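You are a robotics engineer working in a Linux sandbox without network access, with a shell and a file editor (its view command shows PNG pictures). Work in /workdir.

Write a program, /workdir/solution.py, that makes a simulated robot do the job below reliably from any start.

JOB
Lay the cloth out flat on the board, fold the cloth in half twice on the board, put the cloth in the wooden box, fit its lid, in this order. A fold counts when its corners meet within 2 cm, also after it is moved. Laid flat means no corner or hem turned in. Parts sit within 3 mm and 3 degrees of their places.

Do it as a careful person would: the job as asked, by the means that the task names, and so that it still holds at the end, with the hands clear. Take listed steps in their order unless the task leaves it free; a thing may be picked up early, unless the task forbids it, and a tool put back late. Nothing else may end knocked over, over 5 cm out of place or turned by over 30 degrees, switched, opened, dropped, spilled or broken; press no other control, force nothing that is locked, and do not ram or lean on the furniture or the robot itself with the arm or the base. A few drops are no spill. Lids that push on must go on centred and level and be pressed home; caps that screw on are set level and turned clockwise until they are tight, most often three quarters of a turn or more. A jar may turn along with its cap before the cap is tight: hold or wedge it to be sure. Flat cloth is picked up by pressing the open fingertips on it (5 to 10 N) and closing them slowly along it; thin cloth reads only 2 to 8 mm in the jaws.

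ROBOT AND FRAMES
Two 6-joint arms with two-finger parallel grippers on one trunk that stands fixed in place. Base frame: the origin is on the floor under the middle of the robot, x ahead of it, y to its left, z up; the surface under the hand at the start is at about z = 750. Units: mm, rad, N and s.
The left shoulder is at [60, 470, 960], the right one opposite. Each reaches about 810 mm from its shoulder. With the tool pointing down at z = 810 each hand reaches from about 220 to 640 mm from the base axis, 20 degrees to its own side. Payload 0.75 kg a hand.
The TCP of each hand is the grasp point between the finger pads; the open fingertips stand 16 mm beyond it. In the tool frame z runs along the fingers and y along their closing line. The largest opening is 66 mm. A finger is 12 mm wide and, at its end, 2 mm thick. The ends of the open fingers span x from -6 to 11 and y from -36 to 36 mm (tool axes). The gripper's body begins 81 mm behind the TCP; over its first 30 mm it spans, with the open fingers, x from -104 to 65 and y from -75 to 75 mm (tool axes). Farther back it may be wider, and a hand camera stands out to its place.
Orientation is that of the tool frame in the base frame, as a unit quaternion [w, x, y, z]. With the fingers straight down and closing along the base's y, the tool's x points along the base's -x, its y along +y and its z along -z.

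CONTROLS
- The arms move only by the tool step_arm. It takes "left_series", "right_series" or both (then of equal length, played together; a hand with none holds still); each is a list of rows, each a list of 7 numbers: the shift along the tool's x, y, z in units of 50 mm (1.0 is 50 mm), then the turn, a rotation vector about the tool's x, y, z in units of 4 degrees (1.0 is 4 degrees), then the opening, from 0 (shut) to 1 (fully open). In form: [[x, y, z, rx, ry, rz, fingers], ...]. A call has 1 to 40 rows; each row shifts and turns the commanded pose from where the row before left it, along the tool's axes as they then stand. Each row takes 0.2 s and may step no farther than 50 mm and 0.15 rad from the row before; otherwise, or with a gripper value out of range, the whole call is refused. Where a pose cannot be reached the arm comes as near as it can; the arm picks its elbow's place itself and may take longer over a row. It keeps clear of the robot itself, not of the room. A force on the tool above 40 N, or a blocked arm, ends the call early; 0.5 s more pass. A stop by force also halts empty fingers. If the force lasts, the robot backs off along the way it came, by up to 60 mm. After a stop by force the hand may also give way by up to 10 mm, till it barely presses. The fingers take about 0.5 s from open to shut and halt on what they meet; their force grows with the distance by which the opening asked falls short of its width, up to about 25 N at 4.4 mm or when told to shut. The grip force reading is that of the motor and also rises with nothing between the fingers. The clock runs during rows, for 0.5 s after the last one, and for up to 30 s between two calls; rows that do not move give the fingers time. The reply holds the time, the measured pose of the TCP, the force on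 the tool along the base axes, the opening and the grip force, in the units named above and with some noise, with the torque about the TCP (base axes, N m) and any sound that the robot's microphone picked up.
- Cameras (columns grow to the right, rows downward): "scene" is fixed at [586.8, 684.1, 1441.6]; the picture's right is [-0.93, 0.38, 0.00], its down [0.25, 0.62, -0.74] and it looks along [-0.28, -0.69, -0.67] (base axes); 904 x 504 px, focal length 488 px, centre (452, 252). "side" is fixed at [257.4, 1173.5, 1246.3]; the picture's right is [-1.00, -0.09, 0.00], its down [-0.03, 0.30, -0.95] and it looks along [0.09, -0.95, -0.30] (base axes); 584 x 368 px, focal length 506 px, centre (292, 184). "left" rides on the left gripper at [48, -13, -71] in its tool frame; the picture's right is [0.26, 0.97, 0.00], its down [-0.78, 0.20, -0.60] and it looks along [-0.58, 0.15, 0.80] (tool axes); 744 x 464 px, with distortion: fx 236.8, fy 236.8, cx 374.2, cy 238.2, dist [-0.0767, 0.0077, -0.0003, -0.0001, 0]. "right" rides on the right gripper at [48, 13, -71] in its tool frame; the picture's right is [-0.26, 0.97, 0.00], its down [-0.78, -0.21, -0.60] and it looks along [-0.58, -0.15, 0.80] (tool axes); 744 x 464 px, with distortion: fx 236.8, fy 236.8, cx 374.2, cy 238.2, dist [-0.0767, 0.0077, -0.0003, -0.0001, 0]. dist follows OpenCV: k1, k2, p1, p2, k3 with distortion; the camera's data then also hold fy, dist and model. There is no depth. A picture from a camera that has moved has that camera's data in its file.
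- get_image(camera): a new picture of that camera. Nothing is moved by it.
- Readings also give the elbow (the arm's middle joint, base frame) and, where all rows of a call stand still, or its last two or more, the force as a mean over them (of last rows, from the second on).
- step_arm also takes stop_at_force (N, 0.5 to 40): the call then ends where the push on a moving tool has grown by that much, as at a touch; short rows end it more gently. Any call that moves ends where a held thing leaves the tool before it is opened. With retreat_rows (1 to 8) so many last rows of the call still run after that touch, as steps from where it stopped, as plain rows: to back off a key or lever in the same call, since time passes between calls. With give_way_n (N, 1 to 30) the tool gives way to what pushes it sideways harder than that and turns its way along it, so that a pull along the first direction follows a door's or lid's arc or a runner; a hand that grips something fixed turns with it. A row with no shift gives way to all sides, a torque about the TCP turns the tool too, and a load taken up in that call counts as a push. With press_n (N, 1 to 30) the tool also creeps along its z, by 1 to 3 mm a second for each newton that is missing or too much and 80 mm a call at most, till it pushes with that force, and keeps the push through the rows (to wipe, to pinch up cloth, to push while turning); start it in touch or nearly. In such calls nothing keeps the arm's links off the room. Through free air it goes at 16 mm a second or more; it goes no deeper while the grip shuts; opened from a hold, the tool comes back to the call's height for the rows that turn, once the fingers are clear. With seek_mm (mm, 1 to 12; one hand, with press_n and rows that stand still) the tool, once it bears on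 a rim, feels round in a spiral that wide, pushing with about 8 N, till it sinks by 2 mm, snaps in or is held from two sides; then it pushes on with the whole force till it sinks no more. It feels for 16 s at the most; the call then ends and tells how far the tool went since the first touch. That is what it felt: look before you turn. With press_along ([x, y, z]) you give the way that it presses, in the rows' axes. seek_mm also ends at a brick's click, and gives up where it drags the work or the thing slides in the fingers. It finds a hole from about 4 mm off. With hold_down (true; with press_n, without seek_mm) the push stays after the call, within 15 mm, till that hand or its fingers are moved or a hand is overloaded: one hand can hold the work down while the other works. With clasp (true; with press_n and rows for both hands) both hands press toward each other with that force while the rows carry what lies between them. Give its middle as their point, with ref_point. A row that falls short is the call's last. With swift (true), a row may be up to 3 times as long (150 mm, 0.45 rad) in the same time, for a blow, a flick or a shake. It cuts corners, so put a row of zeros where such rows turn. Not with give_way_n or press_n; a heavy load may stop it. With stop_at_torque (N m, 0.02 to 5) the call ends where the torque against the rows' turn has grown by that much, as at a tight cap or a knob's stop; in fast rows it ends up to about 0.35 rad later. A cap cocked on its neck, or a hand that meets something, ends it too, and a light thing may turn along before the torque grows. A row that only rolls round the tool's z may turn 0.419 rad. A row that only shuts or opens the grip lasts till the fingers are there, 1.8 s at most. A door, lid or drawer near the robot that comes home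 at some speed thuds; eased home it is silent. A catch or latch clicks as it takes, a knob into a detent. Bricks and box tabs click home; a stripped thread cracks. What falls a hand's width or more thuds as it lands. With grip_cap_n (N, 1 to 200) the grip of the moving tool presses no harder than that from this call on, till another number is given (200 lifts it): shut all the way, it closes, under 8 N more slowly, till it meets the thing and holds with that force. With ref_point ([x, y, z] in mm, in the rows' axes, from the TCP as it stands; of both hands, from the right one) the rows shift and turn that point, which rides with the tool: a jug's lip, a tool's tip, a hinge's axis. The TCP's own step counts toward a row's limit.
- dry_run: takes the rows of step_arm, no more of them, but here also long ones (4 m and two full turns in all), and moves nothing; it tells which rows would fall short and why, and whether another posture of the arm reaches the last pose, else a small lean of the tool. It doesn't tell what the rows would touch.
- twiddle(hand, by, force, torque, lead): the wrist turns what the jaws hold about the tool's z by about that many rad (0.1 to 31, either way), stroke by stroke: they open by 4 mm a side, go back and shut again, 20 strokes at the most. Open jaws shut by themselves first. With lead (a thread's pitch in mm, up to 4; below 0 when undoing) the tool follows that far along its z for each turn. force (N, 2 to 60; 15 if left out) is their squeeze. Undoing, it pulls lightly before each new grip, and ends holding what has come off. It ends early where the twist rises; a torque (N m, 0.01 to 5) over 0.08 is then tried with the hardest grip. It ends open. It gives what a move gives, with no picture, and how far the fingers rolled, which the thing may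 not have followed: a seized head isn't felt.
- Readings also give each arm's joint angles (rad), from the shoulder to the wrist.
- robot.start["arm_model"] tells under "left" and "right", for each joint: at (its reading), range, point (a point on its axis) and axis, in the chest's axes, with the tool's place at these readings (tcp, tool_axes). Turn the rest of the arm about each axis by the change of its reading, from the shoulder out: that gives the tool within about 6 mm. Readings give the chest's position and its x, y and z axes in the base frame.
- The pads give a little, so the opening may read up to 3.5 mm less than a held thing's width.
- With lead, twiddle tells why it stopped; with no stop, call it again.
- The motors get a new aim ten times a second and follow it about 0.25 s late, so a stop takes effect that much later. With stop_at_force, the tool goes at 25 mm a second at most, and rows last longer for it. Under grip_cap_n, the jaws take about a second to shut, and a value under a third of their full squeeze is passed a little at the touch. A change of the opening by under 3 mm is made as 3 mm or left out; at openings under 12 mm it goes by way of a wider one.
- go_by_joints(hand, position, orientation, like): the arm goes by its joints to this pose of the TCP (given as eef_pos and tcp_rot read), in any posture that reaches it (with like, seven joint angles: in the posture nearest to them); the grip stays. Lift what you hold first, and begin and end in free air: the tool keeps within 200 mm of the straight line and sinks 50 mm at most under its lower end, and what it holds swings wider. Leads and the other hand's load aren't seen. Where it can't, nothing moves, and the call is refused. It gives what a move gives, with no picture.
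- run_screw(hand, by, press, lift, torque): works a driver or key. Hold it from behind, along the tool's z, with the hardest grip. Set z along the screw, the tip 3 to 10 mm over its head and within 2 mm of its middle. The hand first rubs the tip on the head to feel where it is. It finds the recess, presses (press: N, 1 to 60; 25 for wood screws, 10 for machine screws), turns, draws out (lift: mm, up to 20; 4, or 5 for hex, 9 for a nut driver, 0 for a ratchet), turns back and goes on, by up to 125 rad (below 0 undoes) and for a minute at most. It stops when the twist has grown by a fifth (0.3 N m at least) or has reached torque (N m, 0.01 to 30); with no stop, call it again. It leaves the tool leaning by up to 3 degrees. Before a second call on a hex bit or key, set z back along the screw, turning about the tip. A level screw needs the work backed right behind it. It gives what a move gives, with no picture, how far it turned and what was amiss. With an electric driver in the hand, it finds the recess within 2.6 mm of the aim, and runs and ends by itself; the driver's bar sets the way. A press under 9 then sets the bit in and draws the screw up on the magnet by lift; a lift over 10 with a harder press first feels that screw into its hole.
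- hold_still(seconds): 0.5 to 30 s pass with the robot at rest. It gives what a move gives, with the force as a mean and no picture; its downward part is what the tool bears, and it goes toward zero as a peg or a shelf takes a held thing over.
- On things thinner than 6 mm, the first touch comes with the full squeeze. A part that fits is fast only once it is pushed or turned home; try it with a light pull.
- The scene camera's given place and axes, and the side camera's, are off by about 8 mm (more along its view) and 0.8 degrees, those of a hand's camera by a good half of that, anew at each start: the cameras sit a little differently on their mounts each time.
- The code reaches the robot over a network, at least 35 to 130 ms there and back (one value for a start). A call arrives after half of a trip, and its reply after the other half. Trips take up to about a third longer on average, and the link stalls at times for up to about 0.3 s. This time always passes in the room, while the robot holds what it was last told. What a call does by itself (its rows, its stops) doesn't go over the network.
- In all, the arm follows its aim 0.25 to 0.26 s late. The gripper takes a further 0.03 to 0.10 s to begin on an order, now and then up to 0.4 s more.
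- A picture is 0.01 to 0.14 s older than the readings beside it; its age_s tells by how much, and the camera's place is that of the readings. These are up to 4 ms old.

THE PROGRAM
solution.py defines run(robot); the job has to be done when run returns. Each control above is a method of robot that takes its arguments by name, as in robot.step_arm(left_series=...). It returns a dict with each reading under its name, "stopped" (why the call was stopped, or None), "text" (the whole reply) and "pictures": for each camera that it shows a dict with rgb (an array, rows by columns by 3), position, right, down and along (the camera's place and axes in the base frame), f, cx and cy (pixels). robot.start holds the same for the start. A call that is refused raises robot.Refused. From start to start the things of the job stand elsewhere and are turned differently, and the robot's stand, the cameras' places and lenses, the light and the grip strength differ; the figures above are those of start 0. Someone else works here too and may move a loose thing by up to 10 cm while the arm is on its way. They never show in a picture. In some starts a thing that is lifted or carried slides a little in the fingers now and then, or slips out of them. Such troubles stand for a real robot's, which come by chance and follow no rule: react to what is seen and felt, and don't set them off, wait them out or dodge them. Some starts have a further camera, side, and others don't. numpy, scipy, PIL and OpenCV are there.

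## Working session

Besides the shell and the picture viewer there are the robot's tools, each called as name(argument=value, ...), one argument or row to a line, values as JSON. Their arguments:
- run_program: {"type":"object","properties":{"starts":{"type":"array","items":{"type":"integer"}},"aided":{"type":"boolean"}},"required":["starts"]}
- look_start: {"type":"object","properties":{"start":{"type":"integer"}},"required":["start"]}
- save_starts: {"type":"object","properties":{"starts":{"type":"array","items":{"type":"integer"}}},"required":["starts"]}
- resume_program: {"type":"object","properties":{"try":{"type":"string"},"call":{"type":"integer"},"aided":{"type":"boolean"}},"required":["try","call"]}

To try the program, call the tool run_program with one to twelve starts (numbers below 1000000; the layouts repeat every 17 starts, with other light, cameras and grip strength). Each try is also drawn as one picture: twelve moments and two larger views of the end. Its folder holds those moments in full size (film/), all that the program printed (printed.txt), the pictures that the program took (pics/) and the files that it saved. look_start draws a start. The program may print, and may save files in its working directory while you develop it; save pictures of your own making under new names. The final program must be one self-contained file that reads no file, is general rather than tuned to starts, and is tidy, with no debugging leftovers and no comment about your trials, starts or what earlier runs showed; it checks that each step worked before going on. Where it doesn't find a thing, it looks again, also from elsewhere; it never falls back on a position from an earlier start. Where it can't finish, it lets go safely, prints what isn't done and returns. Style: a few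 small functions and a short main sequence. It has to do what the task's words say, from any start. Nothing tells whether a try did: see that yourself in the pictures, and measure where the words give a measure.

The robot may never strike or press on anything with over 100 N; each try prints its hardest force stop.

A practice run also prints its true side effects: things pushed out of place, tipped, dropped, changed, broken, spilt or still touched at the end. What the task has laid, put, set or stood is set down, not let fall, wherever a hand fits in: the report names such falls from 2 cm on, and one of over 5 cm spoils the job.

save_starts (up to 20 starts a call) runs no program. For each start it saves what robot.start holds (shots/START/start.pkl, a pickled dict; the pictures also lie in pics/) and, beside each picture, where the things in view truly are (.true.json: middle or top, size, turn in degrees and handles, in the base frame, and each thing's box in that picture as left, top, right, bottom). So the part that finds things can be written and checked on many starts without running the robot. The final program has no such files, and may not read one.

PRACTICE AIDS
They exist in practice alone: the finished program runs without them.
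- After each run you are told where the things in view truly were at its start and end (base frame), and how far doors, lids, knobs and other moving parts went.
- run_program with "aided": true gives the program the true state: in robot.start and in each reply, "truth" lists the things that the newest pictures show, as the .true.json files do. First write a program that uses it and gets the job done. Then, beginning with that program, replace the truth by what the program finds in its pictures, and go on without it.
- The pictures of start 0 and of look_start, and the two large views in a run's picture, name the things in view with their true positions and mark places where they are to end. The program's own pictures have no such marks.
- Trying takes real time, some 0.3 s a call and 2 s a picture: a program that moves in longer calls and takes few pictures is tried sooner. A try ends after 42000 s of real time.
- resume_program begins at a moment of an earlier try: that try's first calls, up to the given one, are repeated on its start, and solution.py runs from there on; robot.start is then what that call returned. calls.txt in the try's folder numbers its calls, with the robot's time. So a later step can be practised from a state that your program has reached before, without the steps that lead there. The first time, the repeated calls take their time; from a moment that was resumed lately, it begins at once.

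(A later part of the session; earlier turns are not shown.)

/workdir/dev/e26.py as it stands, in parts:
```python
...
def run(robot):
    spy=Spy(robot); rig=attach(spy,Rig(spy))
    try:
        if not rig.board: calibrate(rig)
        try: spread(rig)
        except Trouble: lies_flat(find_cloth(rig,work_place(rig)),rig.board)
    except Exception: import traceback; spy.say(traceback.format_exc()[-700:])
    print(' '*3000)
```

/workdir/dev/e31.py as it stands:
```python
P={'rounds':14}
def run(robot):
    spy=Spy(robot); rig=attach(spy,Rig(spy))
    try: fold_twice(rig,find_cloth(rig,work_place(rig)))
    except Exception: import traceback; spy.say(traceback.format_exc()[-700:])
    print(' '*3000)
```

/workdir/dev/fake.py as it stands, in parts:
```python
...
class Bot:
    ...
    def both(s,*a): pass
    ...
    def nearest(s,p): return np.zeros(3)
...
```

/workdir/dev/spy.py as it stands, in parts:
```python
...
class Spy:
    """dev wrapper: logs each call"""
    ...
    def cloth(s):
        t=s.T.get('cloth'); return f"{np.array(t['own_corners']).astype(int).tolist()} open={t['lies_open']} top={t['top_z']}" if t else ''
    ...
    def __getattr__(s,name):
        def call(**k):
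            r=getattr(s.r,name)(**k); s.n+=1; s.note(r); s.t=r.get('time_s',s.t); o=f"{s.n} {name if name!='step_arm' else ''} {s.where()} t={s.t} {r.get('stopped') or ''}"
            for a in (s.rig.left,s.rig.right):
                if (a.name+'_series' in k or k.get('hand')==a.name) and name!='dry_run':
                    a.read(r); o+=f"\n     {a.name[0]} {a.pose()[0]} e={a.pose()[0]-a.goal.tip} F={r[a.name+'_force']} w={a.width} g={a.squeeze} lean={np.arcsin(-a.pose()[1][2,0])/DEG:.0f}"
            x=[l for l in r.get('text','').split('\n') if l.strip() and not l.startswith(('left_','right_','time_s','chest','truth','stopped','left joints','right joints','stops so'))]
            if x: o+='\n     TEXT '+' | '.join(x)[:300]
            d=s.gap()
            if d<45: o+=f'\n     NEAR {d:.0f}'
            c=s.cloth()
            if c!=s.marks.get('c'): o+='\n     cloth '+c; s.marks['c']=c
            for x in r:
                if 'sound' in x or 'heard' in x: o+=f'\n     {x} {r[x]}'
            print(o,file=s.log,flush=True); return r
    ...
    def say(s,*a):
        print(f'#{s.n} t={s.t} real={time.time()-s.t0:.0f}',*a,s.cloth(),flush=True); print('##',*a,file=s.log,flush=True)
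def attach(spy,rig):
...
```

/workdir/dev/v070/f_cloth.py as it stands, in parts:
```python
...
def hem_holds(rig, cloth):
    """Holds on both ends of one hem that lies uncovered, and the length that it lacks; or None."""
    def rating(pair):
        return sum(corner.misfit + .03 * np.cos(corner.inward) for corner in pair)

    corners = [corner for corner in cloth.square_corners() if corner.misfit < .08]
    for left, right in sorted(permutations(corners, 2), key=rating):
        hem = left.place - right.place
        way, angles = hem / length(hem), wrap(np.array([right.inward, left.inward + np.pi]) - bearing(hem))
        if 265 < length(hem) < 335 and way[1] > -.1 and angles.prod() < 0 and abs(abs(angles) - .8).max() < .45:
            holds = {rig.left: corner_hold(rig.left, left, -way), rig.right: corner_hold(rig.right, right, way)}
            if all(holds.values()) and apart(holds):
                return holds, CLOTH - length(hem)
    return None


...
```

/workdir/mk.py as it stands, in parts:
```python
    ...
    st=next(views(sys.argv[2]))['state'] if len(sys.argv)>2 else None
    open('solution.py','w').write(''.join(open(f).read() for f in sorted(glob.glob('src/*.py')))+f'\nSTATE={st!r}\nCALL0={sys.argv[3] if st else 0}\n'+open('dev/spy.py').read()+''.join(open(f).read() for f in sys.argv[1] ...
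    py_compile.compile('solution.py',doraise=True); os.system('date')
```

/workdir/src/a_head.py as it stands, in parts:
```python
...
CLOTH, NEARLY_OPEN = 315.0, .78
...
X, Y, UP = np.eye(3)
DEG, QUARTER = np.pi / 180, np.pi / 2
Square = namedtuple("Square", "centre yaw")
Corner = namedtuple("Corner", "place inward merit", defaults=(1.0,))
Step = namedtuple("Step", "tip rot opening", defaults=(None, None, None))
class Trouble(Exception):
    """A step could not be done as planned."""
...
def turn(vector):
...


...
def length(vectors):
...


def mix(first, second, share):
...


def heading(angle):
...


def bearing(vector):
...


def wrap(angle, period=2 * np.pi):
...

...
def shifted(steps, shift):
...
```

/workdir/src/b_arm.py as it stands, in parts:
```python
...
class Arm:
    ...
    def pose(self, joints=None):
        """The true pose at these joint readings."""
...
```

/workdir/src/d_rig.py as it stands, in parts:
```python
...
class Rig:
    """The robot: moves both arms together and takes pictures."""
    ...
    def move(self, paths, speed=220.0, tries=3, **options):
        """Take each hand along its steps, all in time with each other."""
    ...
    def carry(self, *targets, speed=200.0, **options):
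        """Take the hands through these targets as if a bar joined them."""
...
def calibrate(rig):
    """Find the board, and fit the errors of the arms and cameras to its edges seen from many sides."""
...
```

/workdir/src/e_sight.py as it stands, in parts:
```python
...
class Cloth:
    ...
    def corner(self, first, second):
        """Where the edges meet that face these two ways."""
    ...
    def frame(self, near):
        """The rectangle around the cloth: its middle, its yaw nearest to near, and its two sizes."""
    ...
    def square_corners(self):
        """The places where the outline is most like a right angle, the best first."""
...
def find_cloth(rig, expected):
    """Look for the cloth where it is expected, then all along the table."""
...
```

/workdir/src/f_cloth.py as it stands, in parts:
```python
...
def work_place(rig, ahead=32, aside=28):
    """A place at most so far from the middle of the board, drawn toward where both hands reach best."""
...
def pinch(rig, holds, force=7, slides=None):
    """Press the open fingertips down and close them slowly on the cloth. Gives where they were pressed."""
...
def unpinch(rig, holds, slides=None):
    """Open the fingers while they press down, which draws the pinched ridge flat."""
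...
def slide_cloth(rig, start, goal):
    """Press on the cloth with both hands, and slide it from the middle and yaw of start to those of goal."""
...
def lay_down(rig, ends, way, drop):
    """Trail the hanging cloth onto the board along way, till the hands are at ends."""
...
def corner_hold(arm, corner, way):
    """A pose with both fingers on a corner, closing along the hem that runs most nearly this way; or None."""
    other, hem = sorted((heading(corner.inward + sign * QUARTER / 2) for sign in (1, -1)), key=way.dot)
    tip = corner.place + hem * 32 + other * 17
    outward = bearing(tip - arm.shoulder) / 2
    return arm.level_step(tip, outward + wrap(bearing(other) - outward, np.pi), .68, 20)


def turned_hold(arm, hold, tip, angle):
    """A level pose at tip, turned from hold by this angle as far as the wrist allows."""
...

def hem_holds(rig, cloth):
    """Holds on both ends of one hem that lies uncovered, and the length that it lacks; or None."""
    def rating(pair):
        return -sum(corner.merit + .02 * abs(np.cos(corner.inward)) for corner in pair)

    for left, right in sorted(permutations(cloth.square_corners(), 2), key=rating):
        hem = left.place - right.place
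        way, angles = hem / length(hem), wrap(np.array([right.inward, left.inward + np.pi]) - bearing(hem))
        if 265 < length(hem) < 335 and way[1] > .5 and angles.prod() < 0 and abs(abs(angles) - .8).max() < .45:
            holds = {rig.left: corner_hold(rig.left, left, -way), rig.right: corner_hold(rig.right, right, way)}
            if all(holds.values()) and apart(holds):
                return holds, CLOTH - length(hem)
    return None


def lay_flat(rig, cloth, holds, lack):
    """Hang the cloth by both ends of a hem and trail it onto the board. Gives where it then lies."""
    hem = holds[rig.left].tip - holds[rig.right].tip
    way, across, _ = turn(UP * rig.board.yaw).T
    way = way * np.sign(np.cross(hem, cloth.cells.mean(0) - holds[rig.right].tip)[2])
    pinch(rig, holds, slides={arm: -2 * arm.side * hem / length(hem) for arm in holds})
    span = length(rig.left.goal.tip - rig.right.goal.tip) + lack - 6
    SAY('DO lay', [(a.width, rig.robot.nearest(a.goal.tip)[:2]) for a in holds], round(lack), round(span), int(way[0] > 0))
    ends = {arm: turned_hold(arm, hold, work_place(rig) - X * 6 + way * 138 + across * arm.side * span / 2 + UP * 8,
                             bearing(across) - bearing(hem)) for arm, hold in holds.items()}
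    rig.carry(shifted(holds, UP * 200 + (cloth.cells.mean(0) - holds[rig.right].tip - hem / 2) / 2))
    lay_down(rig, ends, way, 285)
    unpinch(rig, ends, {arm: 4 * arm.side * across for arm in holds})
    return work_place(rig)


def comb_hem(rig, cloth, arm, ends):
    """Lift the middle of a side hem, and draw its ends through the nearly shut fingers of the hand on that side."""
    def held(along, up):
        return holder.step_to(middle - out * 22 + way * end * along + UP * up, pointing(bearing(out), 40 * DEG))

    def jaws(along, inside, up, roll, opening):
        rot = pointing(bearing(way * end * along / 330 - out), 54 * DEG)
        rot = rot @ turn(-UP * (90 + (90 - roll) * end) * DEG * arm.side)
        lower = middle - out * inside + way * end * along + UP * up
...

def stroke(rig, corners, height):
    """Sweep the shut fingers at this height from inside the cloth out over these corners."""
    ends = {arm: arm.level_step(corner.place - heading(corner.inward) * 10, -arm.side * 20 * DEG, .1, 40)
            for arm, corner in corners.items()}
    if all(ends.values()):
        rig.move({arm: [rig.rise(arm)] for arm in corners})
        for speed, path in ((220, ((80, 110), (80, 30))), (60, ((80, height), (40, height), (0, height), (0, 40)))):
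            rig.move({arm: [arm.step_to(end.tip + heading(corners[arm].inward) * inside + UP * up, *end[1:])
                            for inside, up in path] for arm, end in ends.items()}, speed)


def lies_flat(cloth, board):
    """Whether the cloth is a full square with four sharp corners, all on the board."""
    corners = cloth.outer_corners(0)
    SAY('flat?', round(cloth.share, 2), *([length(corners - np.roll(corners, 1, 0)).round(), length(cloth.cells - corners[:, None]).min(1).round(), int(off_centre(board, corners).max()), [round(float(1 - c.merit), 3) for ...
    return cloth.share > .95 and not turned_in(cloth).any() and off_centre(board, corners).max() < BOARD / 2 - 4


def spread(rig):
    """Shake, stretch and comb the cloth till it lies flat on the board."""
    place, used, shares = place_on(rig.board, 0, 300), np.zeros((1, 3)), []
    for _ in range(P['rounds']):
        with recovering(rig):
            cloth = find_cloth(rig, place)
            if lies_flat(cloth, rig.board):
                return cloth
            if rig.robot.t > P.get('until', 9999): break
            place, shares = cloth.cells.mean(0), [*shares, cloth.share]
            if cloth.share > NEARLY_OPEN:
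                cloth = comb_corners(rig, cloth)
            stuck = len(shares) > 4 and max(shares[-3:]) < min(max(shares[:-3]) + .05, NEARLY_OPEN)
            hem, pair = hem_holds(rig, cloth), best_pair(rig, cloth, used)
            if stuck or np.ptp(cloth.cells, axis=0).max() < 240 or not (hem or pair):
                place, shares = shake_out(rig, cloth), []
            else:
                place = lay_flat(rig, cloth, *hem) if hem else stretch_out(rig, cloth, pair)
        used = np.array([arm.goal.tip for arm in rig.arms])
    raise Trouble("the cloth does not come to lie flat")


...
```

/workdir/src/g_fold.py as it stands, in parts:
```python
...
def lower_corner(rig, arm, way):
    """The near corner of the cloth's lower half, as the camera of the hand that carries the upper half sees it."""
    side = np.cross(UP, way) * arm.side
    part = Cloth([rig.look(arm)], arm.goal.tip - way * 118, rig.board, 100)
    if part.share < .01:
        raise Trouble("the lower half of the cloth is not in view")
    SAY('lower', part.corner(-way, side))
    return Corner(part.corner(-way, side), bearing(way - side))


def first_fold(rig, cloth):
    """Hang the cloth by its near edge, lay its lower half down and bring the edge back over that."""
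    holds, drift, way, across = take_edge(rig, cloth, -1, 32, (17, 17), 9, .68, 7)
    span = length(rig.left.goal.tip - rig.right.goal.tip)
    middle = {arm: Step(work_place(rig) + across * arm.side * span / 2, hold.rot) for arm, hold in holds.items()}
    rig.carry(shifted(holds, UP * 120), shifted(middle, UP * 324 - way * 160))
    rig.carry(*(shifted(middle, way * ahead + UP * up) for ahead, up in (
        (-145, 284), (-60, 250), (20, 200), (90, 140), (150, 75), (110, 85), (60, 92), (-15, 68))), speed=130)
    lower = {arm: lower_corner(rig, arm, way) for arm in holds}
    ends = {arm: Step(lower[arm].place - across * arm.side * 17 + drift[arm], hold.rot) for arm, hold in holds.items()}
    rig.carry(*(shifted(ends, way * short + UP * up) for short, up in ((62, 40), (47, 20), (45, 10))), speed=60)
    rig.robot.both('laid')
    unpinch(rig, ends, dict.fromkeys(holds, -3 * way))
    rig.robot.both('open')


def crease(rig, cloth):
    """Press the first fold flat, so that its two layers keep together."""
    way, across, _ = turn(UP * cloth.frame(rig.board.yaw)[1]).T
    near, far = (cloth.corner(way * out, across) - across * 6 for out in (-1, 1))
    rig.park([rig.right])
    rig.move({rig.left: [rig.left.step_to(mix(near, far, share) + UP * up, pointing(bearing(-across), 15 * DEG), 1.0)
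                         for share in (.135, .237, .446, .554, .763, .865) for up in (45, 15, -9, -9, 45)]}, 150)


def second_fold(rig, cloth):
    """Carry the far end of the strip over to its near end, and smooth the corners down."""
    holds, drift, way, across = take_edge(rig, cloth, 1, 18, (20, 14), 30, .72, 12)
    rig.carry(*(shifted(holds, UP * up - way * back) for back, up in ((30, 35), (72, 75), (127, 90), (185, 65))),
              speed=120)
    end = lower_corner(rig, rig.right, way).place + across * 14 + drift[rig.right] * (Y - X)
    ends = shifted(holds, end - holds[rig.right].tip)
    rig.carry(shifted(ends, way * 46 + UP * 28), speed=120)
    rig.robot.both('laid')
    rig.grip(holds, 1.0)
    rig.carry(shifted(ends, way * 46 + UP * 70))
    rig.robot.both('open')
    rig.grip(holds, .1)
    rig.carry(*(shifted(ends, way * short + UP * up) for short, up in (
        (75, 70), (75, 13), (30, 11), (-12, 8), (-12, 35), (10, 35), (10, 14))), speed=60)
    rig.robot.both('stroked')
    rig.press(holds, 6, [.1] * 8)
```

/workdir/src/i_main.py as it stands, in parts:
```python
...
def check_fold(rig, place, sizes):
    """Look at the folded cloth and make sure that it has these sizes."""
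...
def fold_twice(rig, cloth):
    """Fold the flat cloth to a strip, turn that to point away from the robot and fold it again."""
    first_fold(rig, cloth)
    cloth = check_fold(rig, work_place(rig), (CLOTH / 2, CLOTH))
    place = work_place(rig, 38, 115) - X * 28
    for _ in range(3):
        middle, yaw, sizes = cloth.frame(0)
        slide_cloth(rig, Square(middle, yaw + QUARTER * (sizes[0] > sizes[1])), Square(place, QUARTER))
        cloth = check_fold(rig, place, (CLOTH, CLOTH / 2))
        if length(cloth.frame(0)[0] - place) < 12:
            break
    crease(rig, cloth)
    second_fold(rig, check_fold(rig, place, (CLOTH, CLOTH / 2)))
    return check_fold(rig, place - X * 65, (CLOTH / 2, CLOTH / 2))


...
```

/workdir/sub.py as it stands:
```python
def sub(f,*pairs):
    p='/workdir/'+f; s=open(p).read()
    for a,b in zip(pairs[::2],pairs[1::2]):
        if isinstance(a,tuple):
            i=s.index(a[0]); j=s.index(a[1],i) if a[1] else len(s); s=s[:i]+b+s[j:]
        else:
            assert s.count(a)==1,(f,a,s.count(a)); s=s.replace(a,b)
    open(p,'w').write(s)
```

```bash
cd /workdir && ./pc 077_start2 260; cat tmp/v8.py
```

```text
#197 ('pinched',[([ 3.7,-2.5, 0.7]),([-0 , 2.6, 1.7])]) [(2.3,([304,143,737])),(2.3,([ 285,-128, 737]))] [[515,-184,740],[568,124,740],[293,161,739],[273,-148,740]] open=0.87 top=758.0
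#202 lower [340.1 132.6 736.8] [[344,-172,741],[341,137,753],[411,152,791],[388,-157,795]] open=0.46 top=822.0
#203 lower [ 340.1 -169.9 736.8] [[344,-172,741],[341,137,753],[411,152,791],[388,-157,795]] open=0.46 top=822.0
#207 laid [(2.3,([390,109,750])),(2.3,([ 387,-154, 748]))] [[342,-173,742],[340,138,740],[390,130,741],[376,-172,742]] open=0.46 top=776.0
#211 open [(38.8,([376,111,738])),(39.5,([ 371,-152, 738]))] [[346,-177,740],[328,140,741],[364,136,744],[375,-171,741]] open=0.45 top=767.0
#216 check [408 -17] [144 320] 0.45 [[346,-177,740],[328,138,740],[363,136,745],[374,-171,742]] open=0.45 top=770.0
#227 check [390 16] [323 140] 0.44 [[547,-53,740],[232,-54,740],[233,-32,743],[543,-11,742]] open=0.44 top=764.0
#239 check [403 -4] [321 141] 0.44 [[562,-61,740],[248,-86,740],[248,-70,742],[554,-20,742]] open=0.45 top=763.0
#251 check [389 12] [320 142] 0.44 [[552,-41,740],[238,-74,740],[236,-59,742],[542,-1,742]] open=0.45 top=762.0
#257 check [390 10] [319 141] 0.44 [[553,-41,740],[240,-76,740],[239,-61,742],[542,-1,742]] open=0.45 top=763.0
#264 ('pinched',[([ 5.2,-4.6, 3 ]),([5.9,7.4,1 ])]) [(1.9,([531, 66,738])),(3,([544,-17,737]))] [[575,-32,740],[267,-78,740],[266,-62,742],[564,1,742]] open=0.43 top=764.0
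#268 lower [263.3 -80.2 736.8] [[446,67,740],[268,-78,740],[266,-63,742],[367,-24,805]] open=0.27 top=828.0
#272 laid [(1.9,([289, 47,767])),(1.9,([300,-49,768]))] [[420,57,751],[267,-78,740],[264,-63,742],[318,-29,771]] open=0.23 top=790.0
#277 open [(65.7,([291, 50,809])),(65.7,([302,-54,808]))] [[421,56,752],[268,-78,740],[265,-63,742],[256,-13,766]] open=0.23 top=788.0
#278 econd_fold
 rig.carry(*(shifted(ends,way * short + UP * up) for short,up in (
 ~~~~~~~~~^^^^^^^^^^^^^^^^^^^^^^^^^^^^^^^^^^^^^^^^^^^^^^^^^^^^^^^^^^
 (75,70),(75,13),(30,11),(-12,8),(-12,35),(10,35),(10,14))),speed=60)
 ^^^^^^^^^^^^^^^^^^^^^^^^^^^^^^^^^^^^^^^^^^^^^^^^^^^^^^^^^^^^^^^^^^^^^^^^^^^^^^^^^^
 File "solution.py",line 427,in carry
 paths[arm].append(arm.step_to(mix(*middles,share) + spoke,rot))
 ~~~~~~~~~~~^^^^^^^^^^^^^^^^^^^^^^^^^^^^^^^^^^^
 File "solution.py",line 154,in step_to
 raise Trouble(f"the {self.name} hand does not reach {np.round(tip)}")
<run_path>.Trouble: the left hand does not reach [233 43 745]
 [[421,56,752],[268,-78,740],[265,-63,742],[256,-13,766]] open=0.23 top=788.0
"""v8.py dir n1,n2.. [x0 y0 x1 y1] [k] [cols]"""
exec(open('/workdir/dev/off.py').read())
N=[int(x) for x in sys.argv[2].split(',')] if ',' in sys.argv[2] else range(*map(int,sys.argv[2].split('-')))
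x0,y0,x1,y1=map(int,sys.argv[3:7]) if len(sys.argv)>6 else (0,0,744,464)
V=[v for v in mk.views(sys.argv[1]) if v['n'] in N]
def crop(v):
    if v['cam']!='scene': return bgr(pic_of(v)['rgb'][y0:y1,x0:x1])
    c=view_of(v).pixels(np.array(v['T']['cloth']['centre'])); return cv2.resize(bgr(cv2.getRectSubPix(pic_of(v)['rgb'],(int(260*(x1-x0)/(y1-y0)),260),tuple(c))),(x1-x0,y1-y0))
tiles([crop(v) for v in V],int(sys.argv[8]) if len(sys.argv)>8 else len(V),[f"{v['cam'][0]}{v['n']}" for v in V],float(sys.argv[7]) if len(sys.argv)>7 else 1)
```

```bash
cd /workdir && python3 tmp/v8.py 077_start2 195,196,202,203,205,206,209,210,211,215,216,218,219,220 100 0 660 464 .6 5
```

```text
(no output)
```

View /workdir/tmp/a.png

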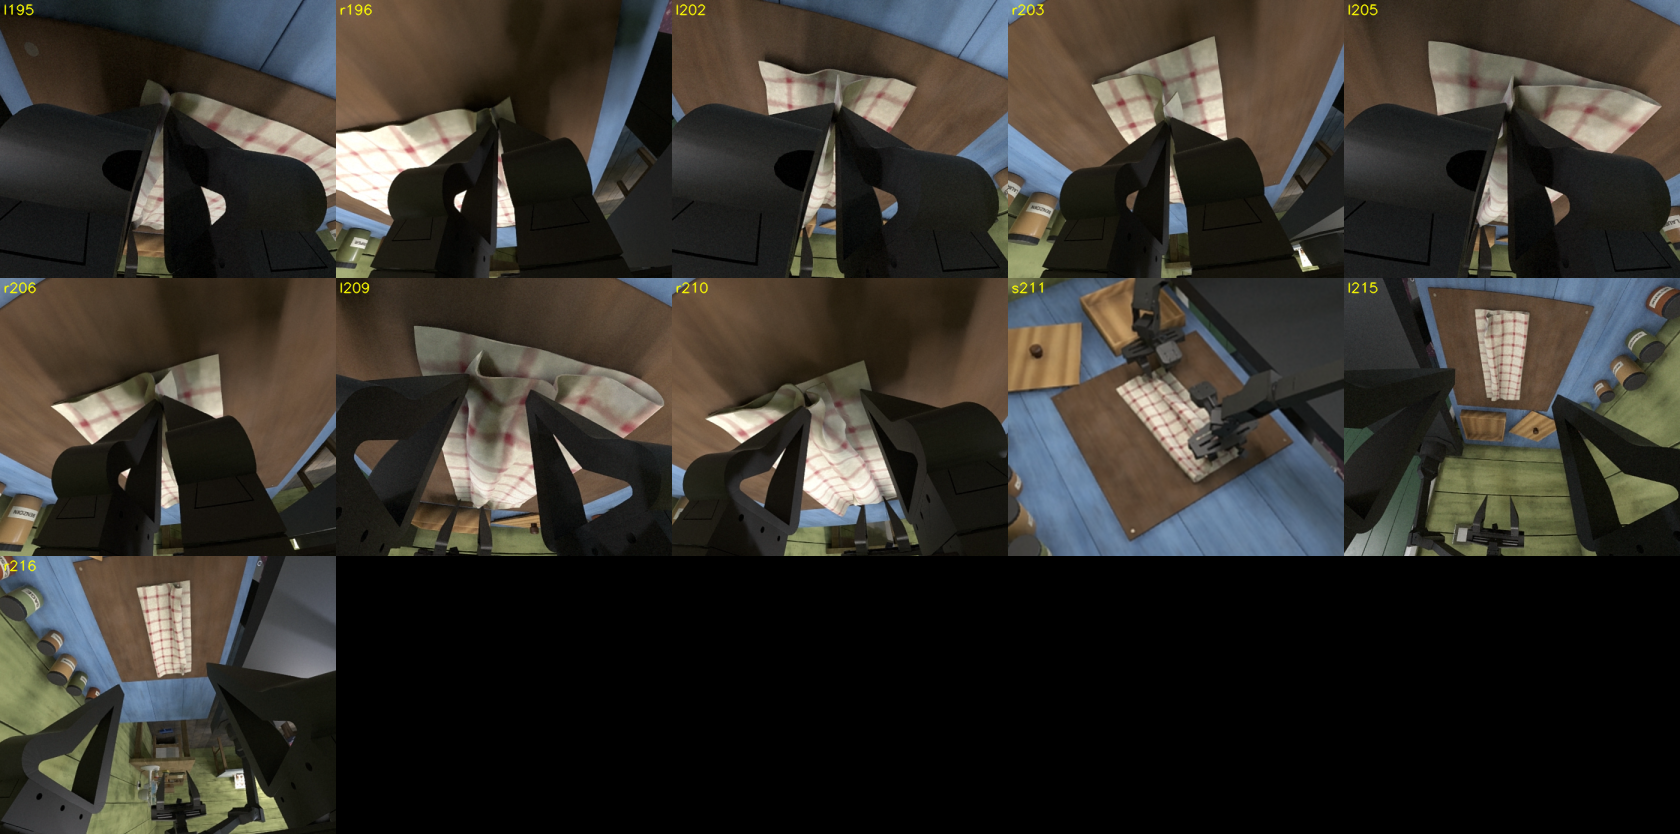

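```bash
cd /workdir && python3 - <<'EOF'
from sub import sub
sub('src/f_cloth.py',
 'def hem_holds(rig, cloth):\n    """Holds on both ends of one hem that lies uncovered, and the length that it lacks; or None."""',
 'def hem_holds(rig, corners):\n    """Holds on two of these corners that end one hem, and the length that it lacks; or None."""',
 'permutations(cloth.square_corners(), 2)','permutations(corners, 2)',
 'hem, pair = hem_holds(rig, cloth),','hem, pair = hem_holds(rig, cloth.square_corners()),',
 ('def lay_flat','def comb_hem'),'''def take_hem(rig, holds, lack, middle):
    """Pinch and lift both ends of a hem. Gives the poses that will hold it stretched across middle."""
    left, right = (hold.tip for hold in holds.values())
    along, across = bearing(left - right), rig.board.yaw + QUARTER
    pinch(rig, holds, slides={arm: -2 * arm.side * heading(along) for arm in holds})
    span = length(rig.left.goal.tip - rig.right.goal.tip) + lack - 6
    SAY('DO hem', [(a.width, rig.robot.nearest(a.goal.tip)[:2]) for a in holds], round(lack), round(span))
    rig.carry(shifted(holds, UP * 200 + (work_place(rig) - mix(left, right, .5)) / 2))
    return {arm: turned_hold(arm, hold, middle + heading(across) * arm.side * span / 2, across - along)
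            for arm, hold in holds.items()}


def release_hem(rig, ends):
    unpinch(rig, ends, {arm: 4 * arm.side * heading(rig.board.yaw + QUARTER) for arm in ends})


def lay_flat(rig, cloth, holds, lack):
    """Hang the cloth by both ends of a hem and trail it onto the board. Gives where it then lies."""
    left, right = (hold.tip for hold in holds.values())
    way = heading(rig.board.yaw) * np.sign(np.cross(left - right, cloth.cells.mean(0) - right)[2])
    ends = take_hem(rig, holds, lack, work_place(rig) - X * 6 + way * 138 + UP * 8)
    lay_down(rig, ends, way, 285)
    release_hem(rig, ends)
    return work_place(rig)


''',('def stroke','def lies_flat'),'')
sub('src/g_fold.py',('def first_fold','def crease'),'''def first_fold(rig, cloth):
    """Hang the cloth by its near hem, lay its lower half down and bring the hem back over that."""
    hem = hem_holds(rig, [corner for corner in cloth.square_corners() if np.cos(corner.inward) > 0])
    if not hem:
        raise Trouble("the near hem is out of reach")
    middle, way = take_hem(rig, *hem, work_place(rig)), heading(rig.board.yaw)
    looking_back = {arm: Step(step.tip, step.rot @ turn(Y * 35 * DEG)) for arm, step in middle.items()}
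    rig.carry(shifted(middle, UP * 324 - way * 160))
    rig.carry(*(shifted(middle, way * ahead + UP * up) for ahead, up in (
        (-145, 284), (-60, 250), (20, 200), (90, 140), (150, 75), (110, 85), (60, 92))),
              shifted(looking_back, UP * 72), speed=130)
    left, right = (lower_corner(rig, arm, way) for arm in rig.arms)
    share = length(middle[rig.left].tip - middle[rig.right].tip) / length(left - right)
    ends = {arm: Step(mix(right, left, .5 + arm.side * share / 2), step.rot) for arm, step in middle.items()}
    rig.carry(*(shifted(ends, way * short + UP * up) for short, up in ((40, 42), (20, 20), (16, 10))), speed=60)
    rig.robot.both('laid')
    release_hem(rig, ends)
    rig.robot.both('open')


''',
 '    return Corner(part.corner(-way, side), bearing(way - side))','    return part.corner(-way, side)',
 'rig.right, way).place +','rig.right, way) +')
sub('src/i_main.py','if length(cloth.frame(0)[0] - place) < 12:','if (abs(cloth.frame(0)[0] - place) < (10, 30, 10)).all():')
EOF
./mk.py dev/e31.py 076_start2 184
```

```text
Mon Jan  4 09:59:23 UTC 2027
```

resume_program(
  try="076_start2",
  call=184,
  aided=true,
)

```text
start 2: the program ran to its end; ended at 540 s after 91 calls; force stops 0; side effects: none; picture: runs/078_start2/film.png
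truly, at the start (base frame, mm): cloth middle [427.0, 351.0, 755.0], its own corners [[405.0, 417.0, 734.0], [342.0, 364.0, 741.0], [535.0, 308.0, 734.0], [442.0, 409.0, 734.0]], 22% lying open; board top [421.0, -32.0, 739.0], turned -91.0 degrees; cloth box top [324.0, -381.0, 739.0], turned -91.0 degrees; wooden lid middle [600.0, -383.0, 755.0], turned -117.0 degrees; wooden box middle [324.0, -381.0, 755.0], turned -91.0 degrees
truly, at the end (base frame, mm): cloth middle [339.0, -6.0, 745.0], its own corners [[331.0, -60.0, 755.0], [308.0, -92.0, 740.0], [302.0, -98.0, 742.0], [239.0, -67.0, 757.0]], 29% lying open; board top [421.0, -32.0, 739.0], turned -91.0 degrees; cloth box top [324.0, -381.0, 739.0], turned -91.0 degrees; wooden lid middle [600.0, -383.0, 755.0], turned -117.0 degrees
```

```bash
cd /workdir && ./pc 078_start2 260
```

```text
#194 DO hem [(2.7,([ 12,-14])),(2.7,([17,14]))] 2 212 [[560,-168,741],[565,147,740],[275,130,739],[258,-113,740]] open=0.9 top=755.0
#200 lower [347.2 150.2 736.8] [[334,-162,740],[352,150,752],[403,111,811],[393,-108,816]] open=0.51 top=835.0
#201 lower [ 334.6 -163.3 736.8] [[334,-162,740],[352,150,752],[403,111,811],[393,-108,816]] open=0.51 top=835.0
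#205 laid [(2.3,([361, 98,748])),(2.3,([ 353,-112, 749]))] [[326,-161,740],[352,149,754],[345,110,743],[332,-114,741]] open=0.49 top=766.0
#209 open [(38.4,([357,116,738])),(39.9,([ 349,-131, 738]))] [[324,-160,740],[353,160,740],[342,150,740],[333,-133,742]] open=0.51 top=756.0
#214 check [411 -6] [160 322] 0.5 [[323,-159,740],[350,158,740],[339,148,741],[327,-138,745]] open=0.51 top=759.0
#225 check [390 7] [324 158] 0.49 [[542,-74,740],[227,-56,740],[235,-74,740],[526,-72,745]] open=0.5 top=758.0
#231 check [393 5] [320 159] 0.49 [[543,-75,740],[231,-61,740],[239,-78,741],[527,-73,745]] open=0.51 top=758.0
#245 ('pinched',[([ 5.5,-6 , 3 ]),([8.5,5.6,1 ])]) [(3,([539, 51,738])),(3.4,([541,-46,736]))] [[550,-70,751],[310,-95,740],[305,-101,741],[544,-54,743]] open=0.43 top=770.0
#249 lower [309.9 -69.1 736.8] [[360,-73,812],[310,-95,740],[305,-101,741],[351,-65,809]] open=0.22 top=835.0
#253 laid [(3,([348, 69,766])),(3.4,([349,-47,767]))] [[363,-62,773],[310,-94,740],[305,-100,741],[351,-53,773]] open=0.22 top=799.0
#258 open [(65.7,([349, 68,809])),(66.1,([347,-49,807]))] [[371,-58,746],[310,-94,740],[305,-100,741],[365,-58,753]] open=0.22 top=786.0
#263 stroked [(6.8,([311, 67,752])),(6.1,([312,-48,752]))] [[326,-63,751],[307,-95,740],[301,-100,742],[238,-69,758]] open=0.29 top=768.0
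#269 check [329 -8] [184 172] 0.28 [[331,-60,755],[308,-92,740],[302,-98,742],[239,-67,757]] open=0.29 top=767.0
#275 Traceback (most recent call last):
 File "solution.py",line 1264,in run
 try: fold_twice(rig,find_cloth(rig,work_place(rig)))
 ~~~~~~~~~~^^^^^^^^^^^^^^^^^^^^^^^^^^^^^^^^^^^^^
 File "solution.py",line 1151,in fold_twice
 return check_fold(rig,place - X * 65,(CLOTH / 2,CLOTH / 2))
 File "solution.py",line 1134,in check_fold
 raise Trouble("the fold is not true")
<run_path>.Trouble: the fold is not true
 [[331,-60,755],[308,-92,740],[302,-98,742],[239,-67,757]] open=0.29 top=767.0
```

```bash
cd /workdir && python3 tmp/v8.py 078_start2 200,201,203,204,207,208,243,244,251,252,256,257,261,262,273 100 0 660 464 .6 5; ./lg 078_start2 238 243
```

```text
238 go_by_joints second_fold/take_edge/pinch/anchor t=490.3 
 r [539.2 -45.3 737.7] e=[0.8 0.3 1.3] F=[10.9, 6.7, -0.5] w=0.0 g=12.2 lean=32
 NEAR 25
239 second_fold/take_edge/pinch t=491.8 
 r [540. -46. 771.3] e=[1.6 -0.4 5. ] F=[-1.3, -0.6, -4.0] w=55.9 g=0.1 lean=30
 NEAR 38
240 second_fold/take_edge/pinch t=493.6 
 r [533.2 -56.5 746. ] e=[-0.1 -0.1 2.2] F=[-9.7, -6.9, 3.3] w=55.9 g=0.1 lean=30
 NEAR 32
241 second_fold/take_edge/pinch/press t=496.3 
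 r [541.9 -50.8 737.8] e=[8.5 5.6 -6. ] F=[-8.9, -6.9, 15.5] w=55.9 g=1.2 lean=32
 NEAR 29
242 second_fold/take_edge/pinch/press t=501.9 
 r [540.6 -46.3 735.8] e=[-1.3 4.5 -2. ] F=[0.1, -0.4, 12.3] w=3.4 g=27.9 lean=32
 NEAR 26
243 pic left second_fold/take_edge/both/look
```

View /workdir/tmp/a.png

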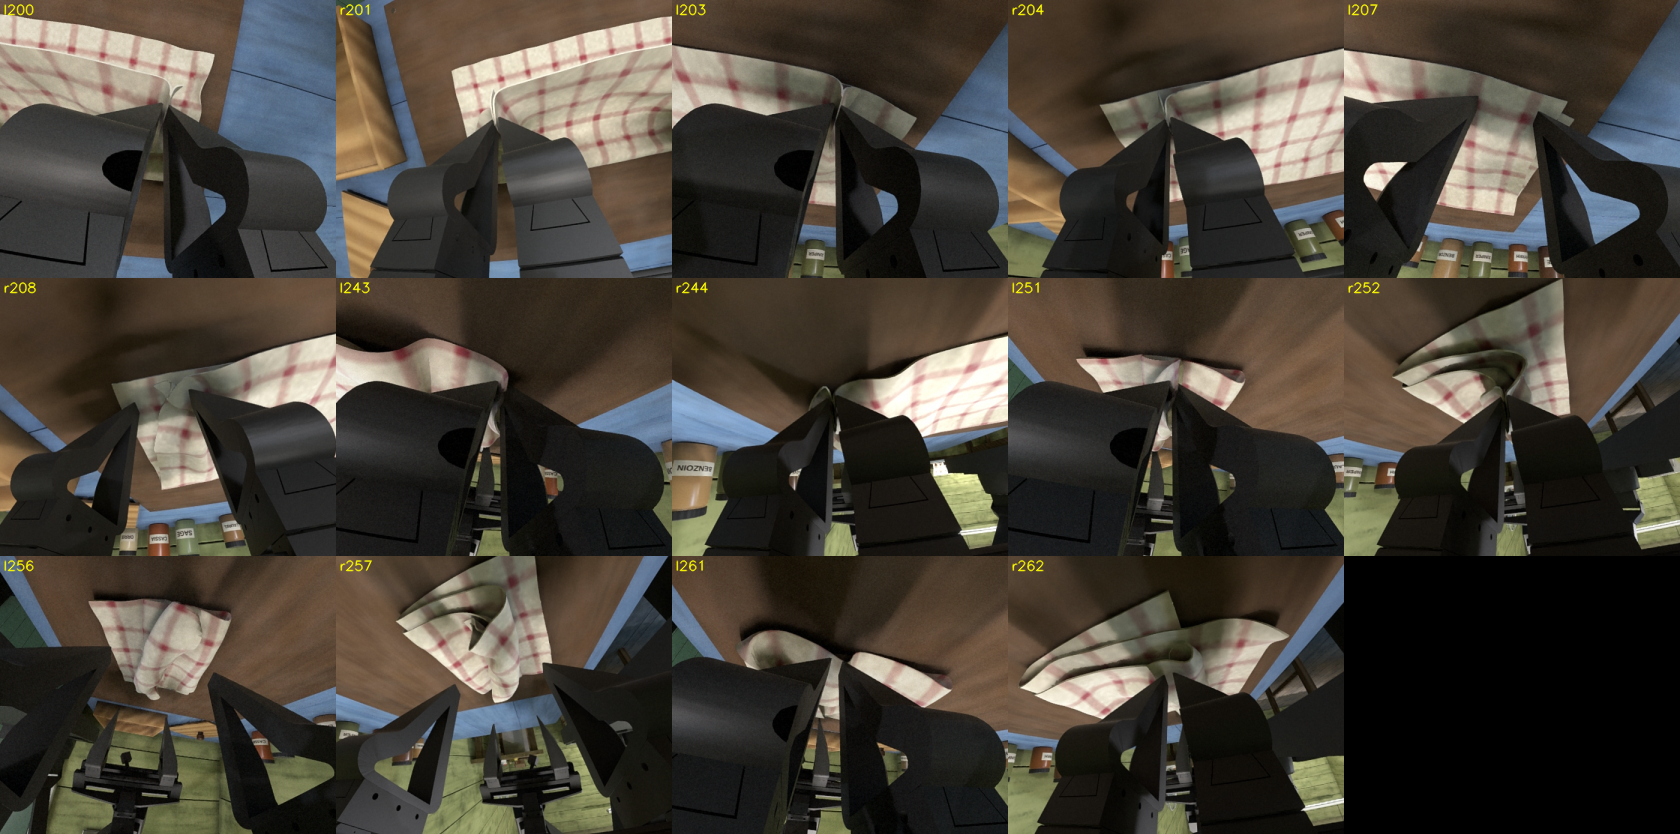

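```bash
cd /workdir && ls runs/078_start2 && sed -n 55,57p runs/078_start2/calls.txt | cut -c1-400; ./lg 078_start2 232 237; cat tmp/p1.py | head -30
```

```text
calls.txt
film
film.png
log.txt
pics
printed.txt
solution.py
views.pkl
55 103.4 s step_arm
56 105.3 s step_arm
57 110.1 s step_arm
232 second_fold/take_edge/pinch t=479.5 
 l [532.7 65.2 845. ] e=[-0.1 3.9 -1.8] F=[-9.7, 6.7, 0.8] w=47.1 g=0.1 lean=30
 r [531.3 -56.4 845.1] e=[-2. 0. -1.7] F=[-10.1, -6.9, 0.7] w=47.9 g=0.1 lean=30
 NEAR 39
233 second_fold/take_edge/pinch t=481.7 
 l [532.1 61.4 744.9] e=[-0.7 0.2 1.1] F=[-8.6, 5.2, 3.3] w=47.1 g=0.1 lean=30
 r [533.5 -54.4 746.7] e=[0.1 2. 2.9] F=[-7.8, -4.1, 3.3] w=47.9 g=0.1 lean=30
 NEAR 35
234 second_fold/take_edge/pinch/press t=483.9 
 l [538.3 55.2 739.9] e=[5.5 -6. -4. ] F=[-6.2, 4.9, 13.2] w=47.5 g=0.6 lean=31
 r [539.5 -51. 738.8] e=[6.2 5.4 -5.1] F=[-9.6, -6.5, 14.1] w=48.3 g=1.3 lean=31
 NEAR 32
235 second_fold/take_edge/pinch/press t=487.1 
 l [539. 49.9 738. ] e=[0.7 -5.3 -1.9] F=[-9.6, 5.9, 15.4] w=3.0 g=27.6 lean=32
 r [538.4 -45.7 736.3] e=[-1.1 5.3 -2.4] F=[-5.5, -3.6, 13.8] w=0.0 g=11.8 lean=32
 NEAR 25
236 second_fold/take_edge/pinch/press t=488.2 
 l [538.9 50.2 737.8] e=[-0.1 0.3 -0.2] F=[-1.6, 0.6, 10.4] w=3.0 g=27.7 lean=32
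 r [538.4 -45.7 736.3] e=[0. 0. 0.] F=[-1.4, -0.1, 12.1] w=0.0 g=11.7 lean=32
 NEAR 25
237 second_fold/take_edge/pinch/press t=489.4 
 l [538.9 50.2 737.8] e=[0. 0. 0.] F=[-1.0, -0.1, 10.4] w=3.0 g=28.3 lean=32
 r [538.4 -45.7 736.3] e=[0. 0. 0.] F=[0.2, 0.8, 11.7] w=0.0 g=11.8 lean=32
 NEAR 25
import re,glob,sys,numpy as np
def calls(d):
    C=[];t0=0
    for l in open(d+'/log.txt'):
        if l[0].isdigit():
            m=re.search(r't=([\d.]+)(.*)',l); t=float(m.group(1)) if m else t0
            C.append(dict(n=int(l.split()[0]),head=l.strip(),dt=t-t0,stop=m.group(2).strip() if m else '',h={},say=[])); t0=t
        elif re.match(r'\s+[lr] \[',l):
            v=[float(x) for x in re.findall(r'-?\d+\.?\d*',l)]; C[-1]['h'][l.split()[0]]=dict(p=v[:3],e=v[3:6],F=v[6:9],w=v[9],g=v[10])
        elif l.startswith('##'): C[-1]['say'].append(l[3:].strip())
    return C
if __name__=='__main__':
  sys.path.insert(0,'/workdir'); import mk
  for d in sorted(glob.glob(f'runs/{sys.argv[1]}_*')):
    C=calls(d); z=next(mk.views(d[5:]))['state']['board'][0][2]; print(d)
    for i,c in enumerate(C):
        if 'pinch/press' in c['head'] and 'pinch/press' not in C[i-1]['head']:
            res=next((s for x in C[i:i+12] for s in x['say']),'')[:22]
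            print('  ',c['n'],f"{c['dt']:.1f}",*[f"{h}: z {C[i-1]['h'][h]['p'][2]-z:.0f}>{v['p'][2]-z:.0f} F {C[i-1]['h'][h]['F'][2]:.0f}>{v['F'][2]:.0f} w{v['w']} g{v['g']:.0f} |" for h,v in c['h'].items()],c['stop'][:16],res if 'TROU' in res else '')
```

```bash
cd /workdir
python3 - <<'EOF'
from sub import sub
sub('src/f_cloth.py','hem * 32 +','hem * 45 +','np.pi), .68, 20)','np.pi), .7, 20)',
 ('def release_hem','def lay_flat'),'''def release_hem(rig, ends):
    """Set the hands down inward, so that the corners trail outward, and draw the hem flat."""
    outward = {arm: arm.side * heading(rig.board.yaw + QUARTER) for arm in ends}
    rig.move({arm: [Step(end.tip - outward[arm] * 10 + UP * 7, end.rot)] for arm, end in ends.items()}, 40)
    unpinch(rig, ends, {arm: outward[arm] * 5.8 for arm in ends})


''','way * 138 + UP * 8)','way * 138)','lay_down(rig, ends, way, 285)','lay_down(rig, shifted(ends, UP * 20), way, 275)')
sub('src/g_fold.py','((40, 42), (20, 20), (16, 10))','((24, 42), (0, 22))','share / 2), step.rot','share / 2) + way * 16, step.rot')
EOF
cat > dev/e31.py <<'EOF'
P={'rounds':14}
def run(robot):
    spy=Spy(robot); rig=attach(spy,Rig(spy))
    try:
        first_fold(rig,find_cloth(rig,work_place(rig)))
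        cloth = check_fold(rig, work_place(rig), (CLOTH / 2, CLOTH))
        place = work_place(rig, 38, 115) - X * 28
        middle, yaw, sizes = cloth.frame(0)
        slide_cloth(rig, Square(middle, yaw), Square(place, QUARTER))
        crease(rig, check_fold(rig, place, (CLOTH, CLOTH / 2)))
        check_fold(rig, place, (CLOTH, CLOTH / 2))
    except Exception: import traceback; spy.say(traceback.format_exc()[-700:])
    print(' '*3000)
EOF
./mk.py dev/e31.py 076_start2 184
```

```text
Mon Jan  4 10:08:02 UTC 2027
```

resume_program(
  try="076_start2",
  call=184,
  aided=true,
)

```text
start 2: the program ran to its end; ended at 478 s after 48 calls; force stops 0; side effects: none; picture: runs/079_start2/film.png
truly, at the start (base frame, mm): cloth middle [427.0, 351.0, 755.0], its own corners [[405.0, 417.0, 734.0], [342.0, 364.0, 741.0], [535.0, 308.0, 734.0], [442.0, 409.0, 734.0]], 22% lying open; board top [421.0, -32.0, 739.0], turned -91.0 degrees; cloth box top [324.0, -381.0, 739.0], turned -91.0 degrees; wooden lid middle [600.0, -383.0, 755.0], turned -117.0 degrees; wooden box middle [324.0, -381.0, 755.0], turned -91.0 degrees
truly, at the end (base frame, mm): cloth middle [398.0, -13.0, 745.0], its own corners [[559.0, -62.0, 740.0], [246.0, -87.0, 740.0], [243.0, -81.0, 742.0], [524.0, -49.0, 741.0]], 44% lying open; board top [421.0, -32.0, 739.0], turned -91.0 degrees; cloth box top [324.0, -381.0, 739.0], turned -91.0 degrees; wooden lid middle [600.0, -383.0, 755.0], turned -117.0 degrees; wooden box middle [324.0, -381.0, 755.0], turned -91.0 degrees
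```

```bash
cd /workdir && ./pc 079_start2 260; python3 tmp/v8.py 079_start2 199-219 100 0 660 464 .5 5
```

```text
#194 DO hem [(2.3,([ 18,-29])),(2.3,([21,26]))] 2 187 [[563,-167,741],[564,148,740],[267,133,743],[255,-113,740]] open=0.91 top=755.0
#200 lower [357.1 131.8 736.8] [[401,-132,741],[362,131,753],[388,97,797],[392,-90,797]] open=0.38 top=838.0
#201 lower [396.8 -88.7 736.8] [[401,-132,742],[362,131,753],[388,96,797],[392,-90,797]] open=0.38 top=838.0
#205 laid [(2.3,([375,113,761])),(2.3,([409,-70,761]))] [[403,-133,742],[354,135,740],[357,121,741],[398,-64,741]] open=0.36 top=786.0
#210 open [(39.1,([376,126,738])),(39.1,([407,-84,737]))] [[376,-125,773],[355,168,740],[362,175,741],[396,-100,740]] open=0.4 top=780.0
#215 check [430 21] [159 298] 0.39 [[381,-137,774],[356,162,740],[364,170,741],[394,-101,741]] open=0.41 top=780.0
#226 check [401 -12] [316 159] 0.42 [[559,-61,740],[245,-87,740],[241,-81,742],[524,-49,741]] open=0.44 top=775.0
#232 check [402 -13] [316 159] 0.43 [[559,-62,740],[246,-87,740],[243,-81,742],[524,-49,741]] open=0.44 top=772.0
```

View /workdir/tmp/a.png

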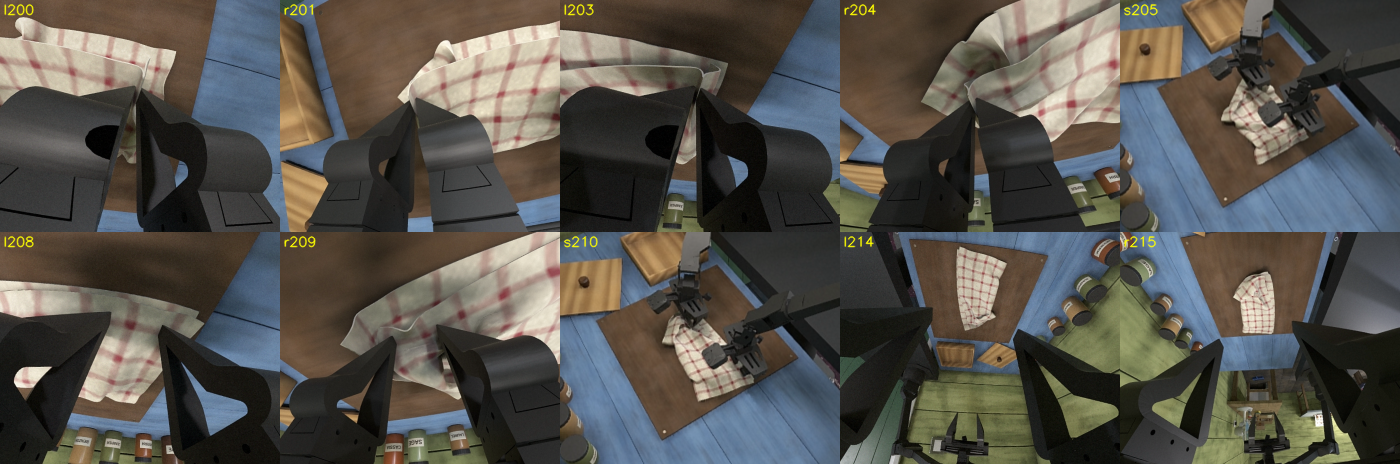

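```bash
cd /workdir && python3 - <<'EOF'
from sub import sub
sub('src/f_cloth.py','hem * 45 +','hem * 33 +','np.pi), .7, 20)','np.pi), .68, 20)')
sub('dev/spy.py',' lean={np.arcsin(-a.pose()[1][2,0])/DEG:.0f}',' lean={np.arcsin(-a.pose()[1][2,0])/DEG:.0f} tilt={np.arcsin(a.pose()[1][2,1])/DEG:.1f} face={wrap(bearing(a.pose()[1][:,1])-QUARTER)/DEG:.0f}')
sub('dev/e31.py','first_fold(rig,find_cloth(rig,work_place(rig)))','if not rig.board: calibrate(rig)\n        first_fold(rig,spread(rig))',"P={'rounds':14}","P={'rounds':18,'until':640}")
EOF
./mk.py dev/e31.py
```

```text
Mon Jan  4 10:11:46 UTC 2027
```

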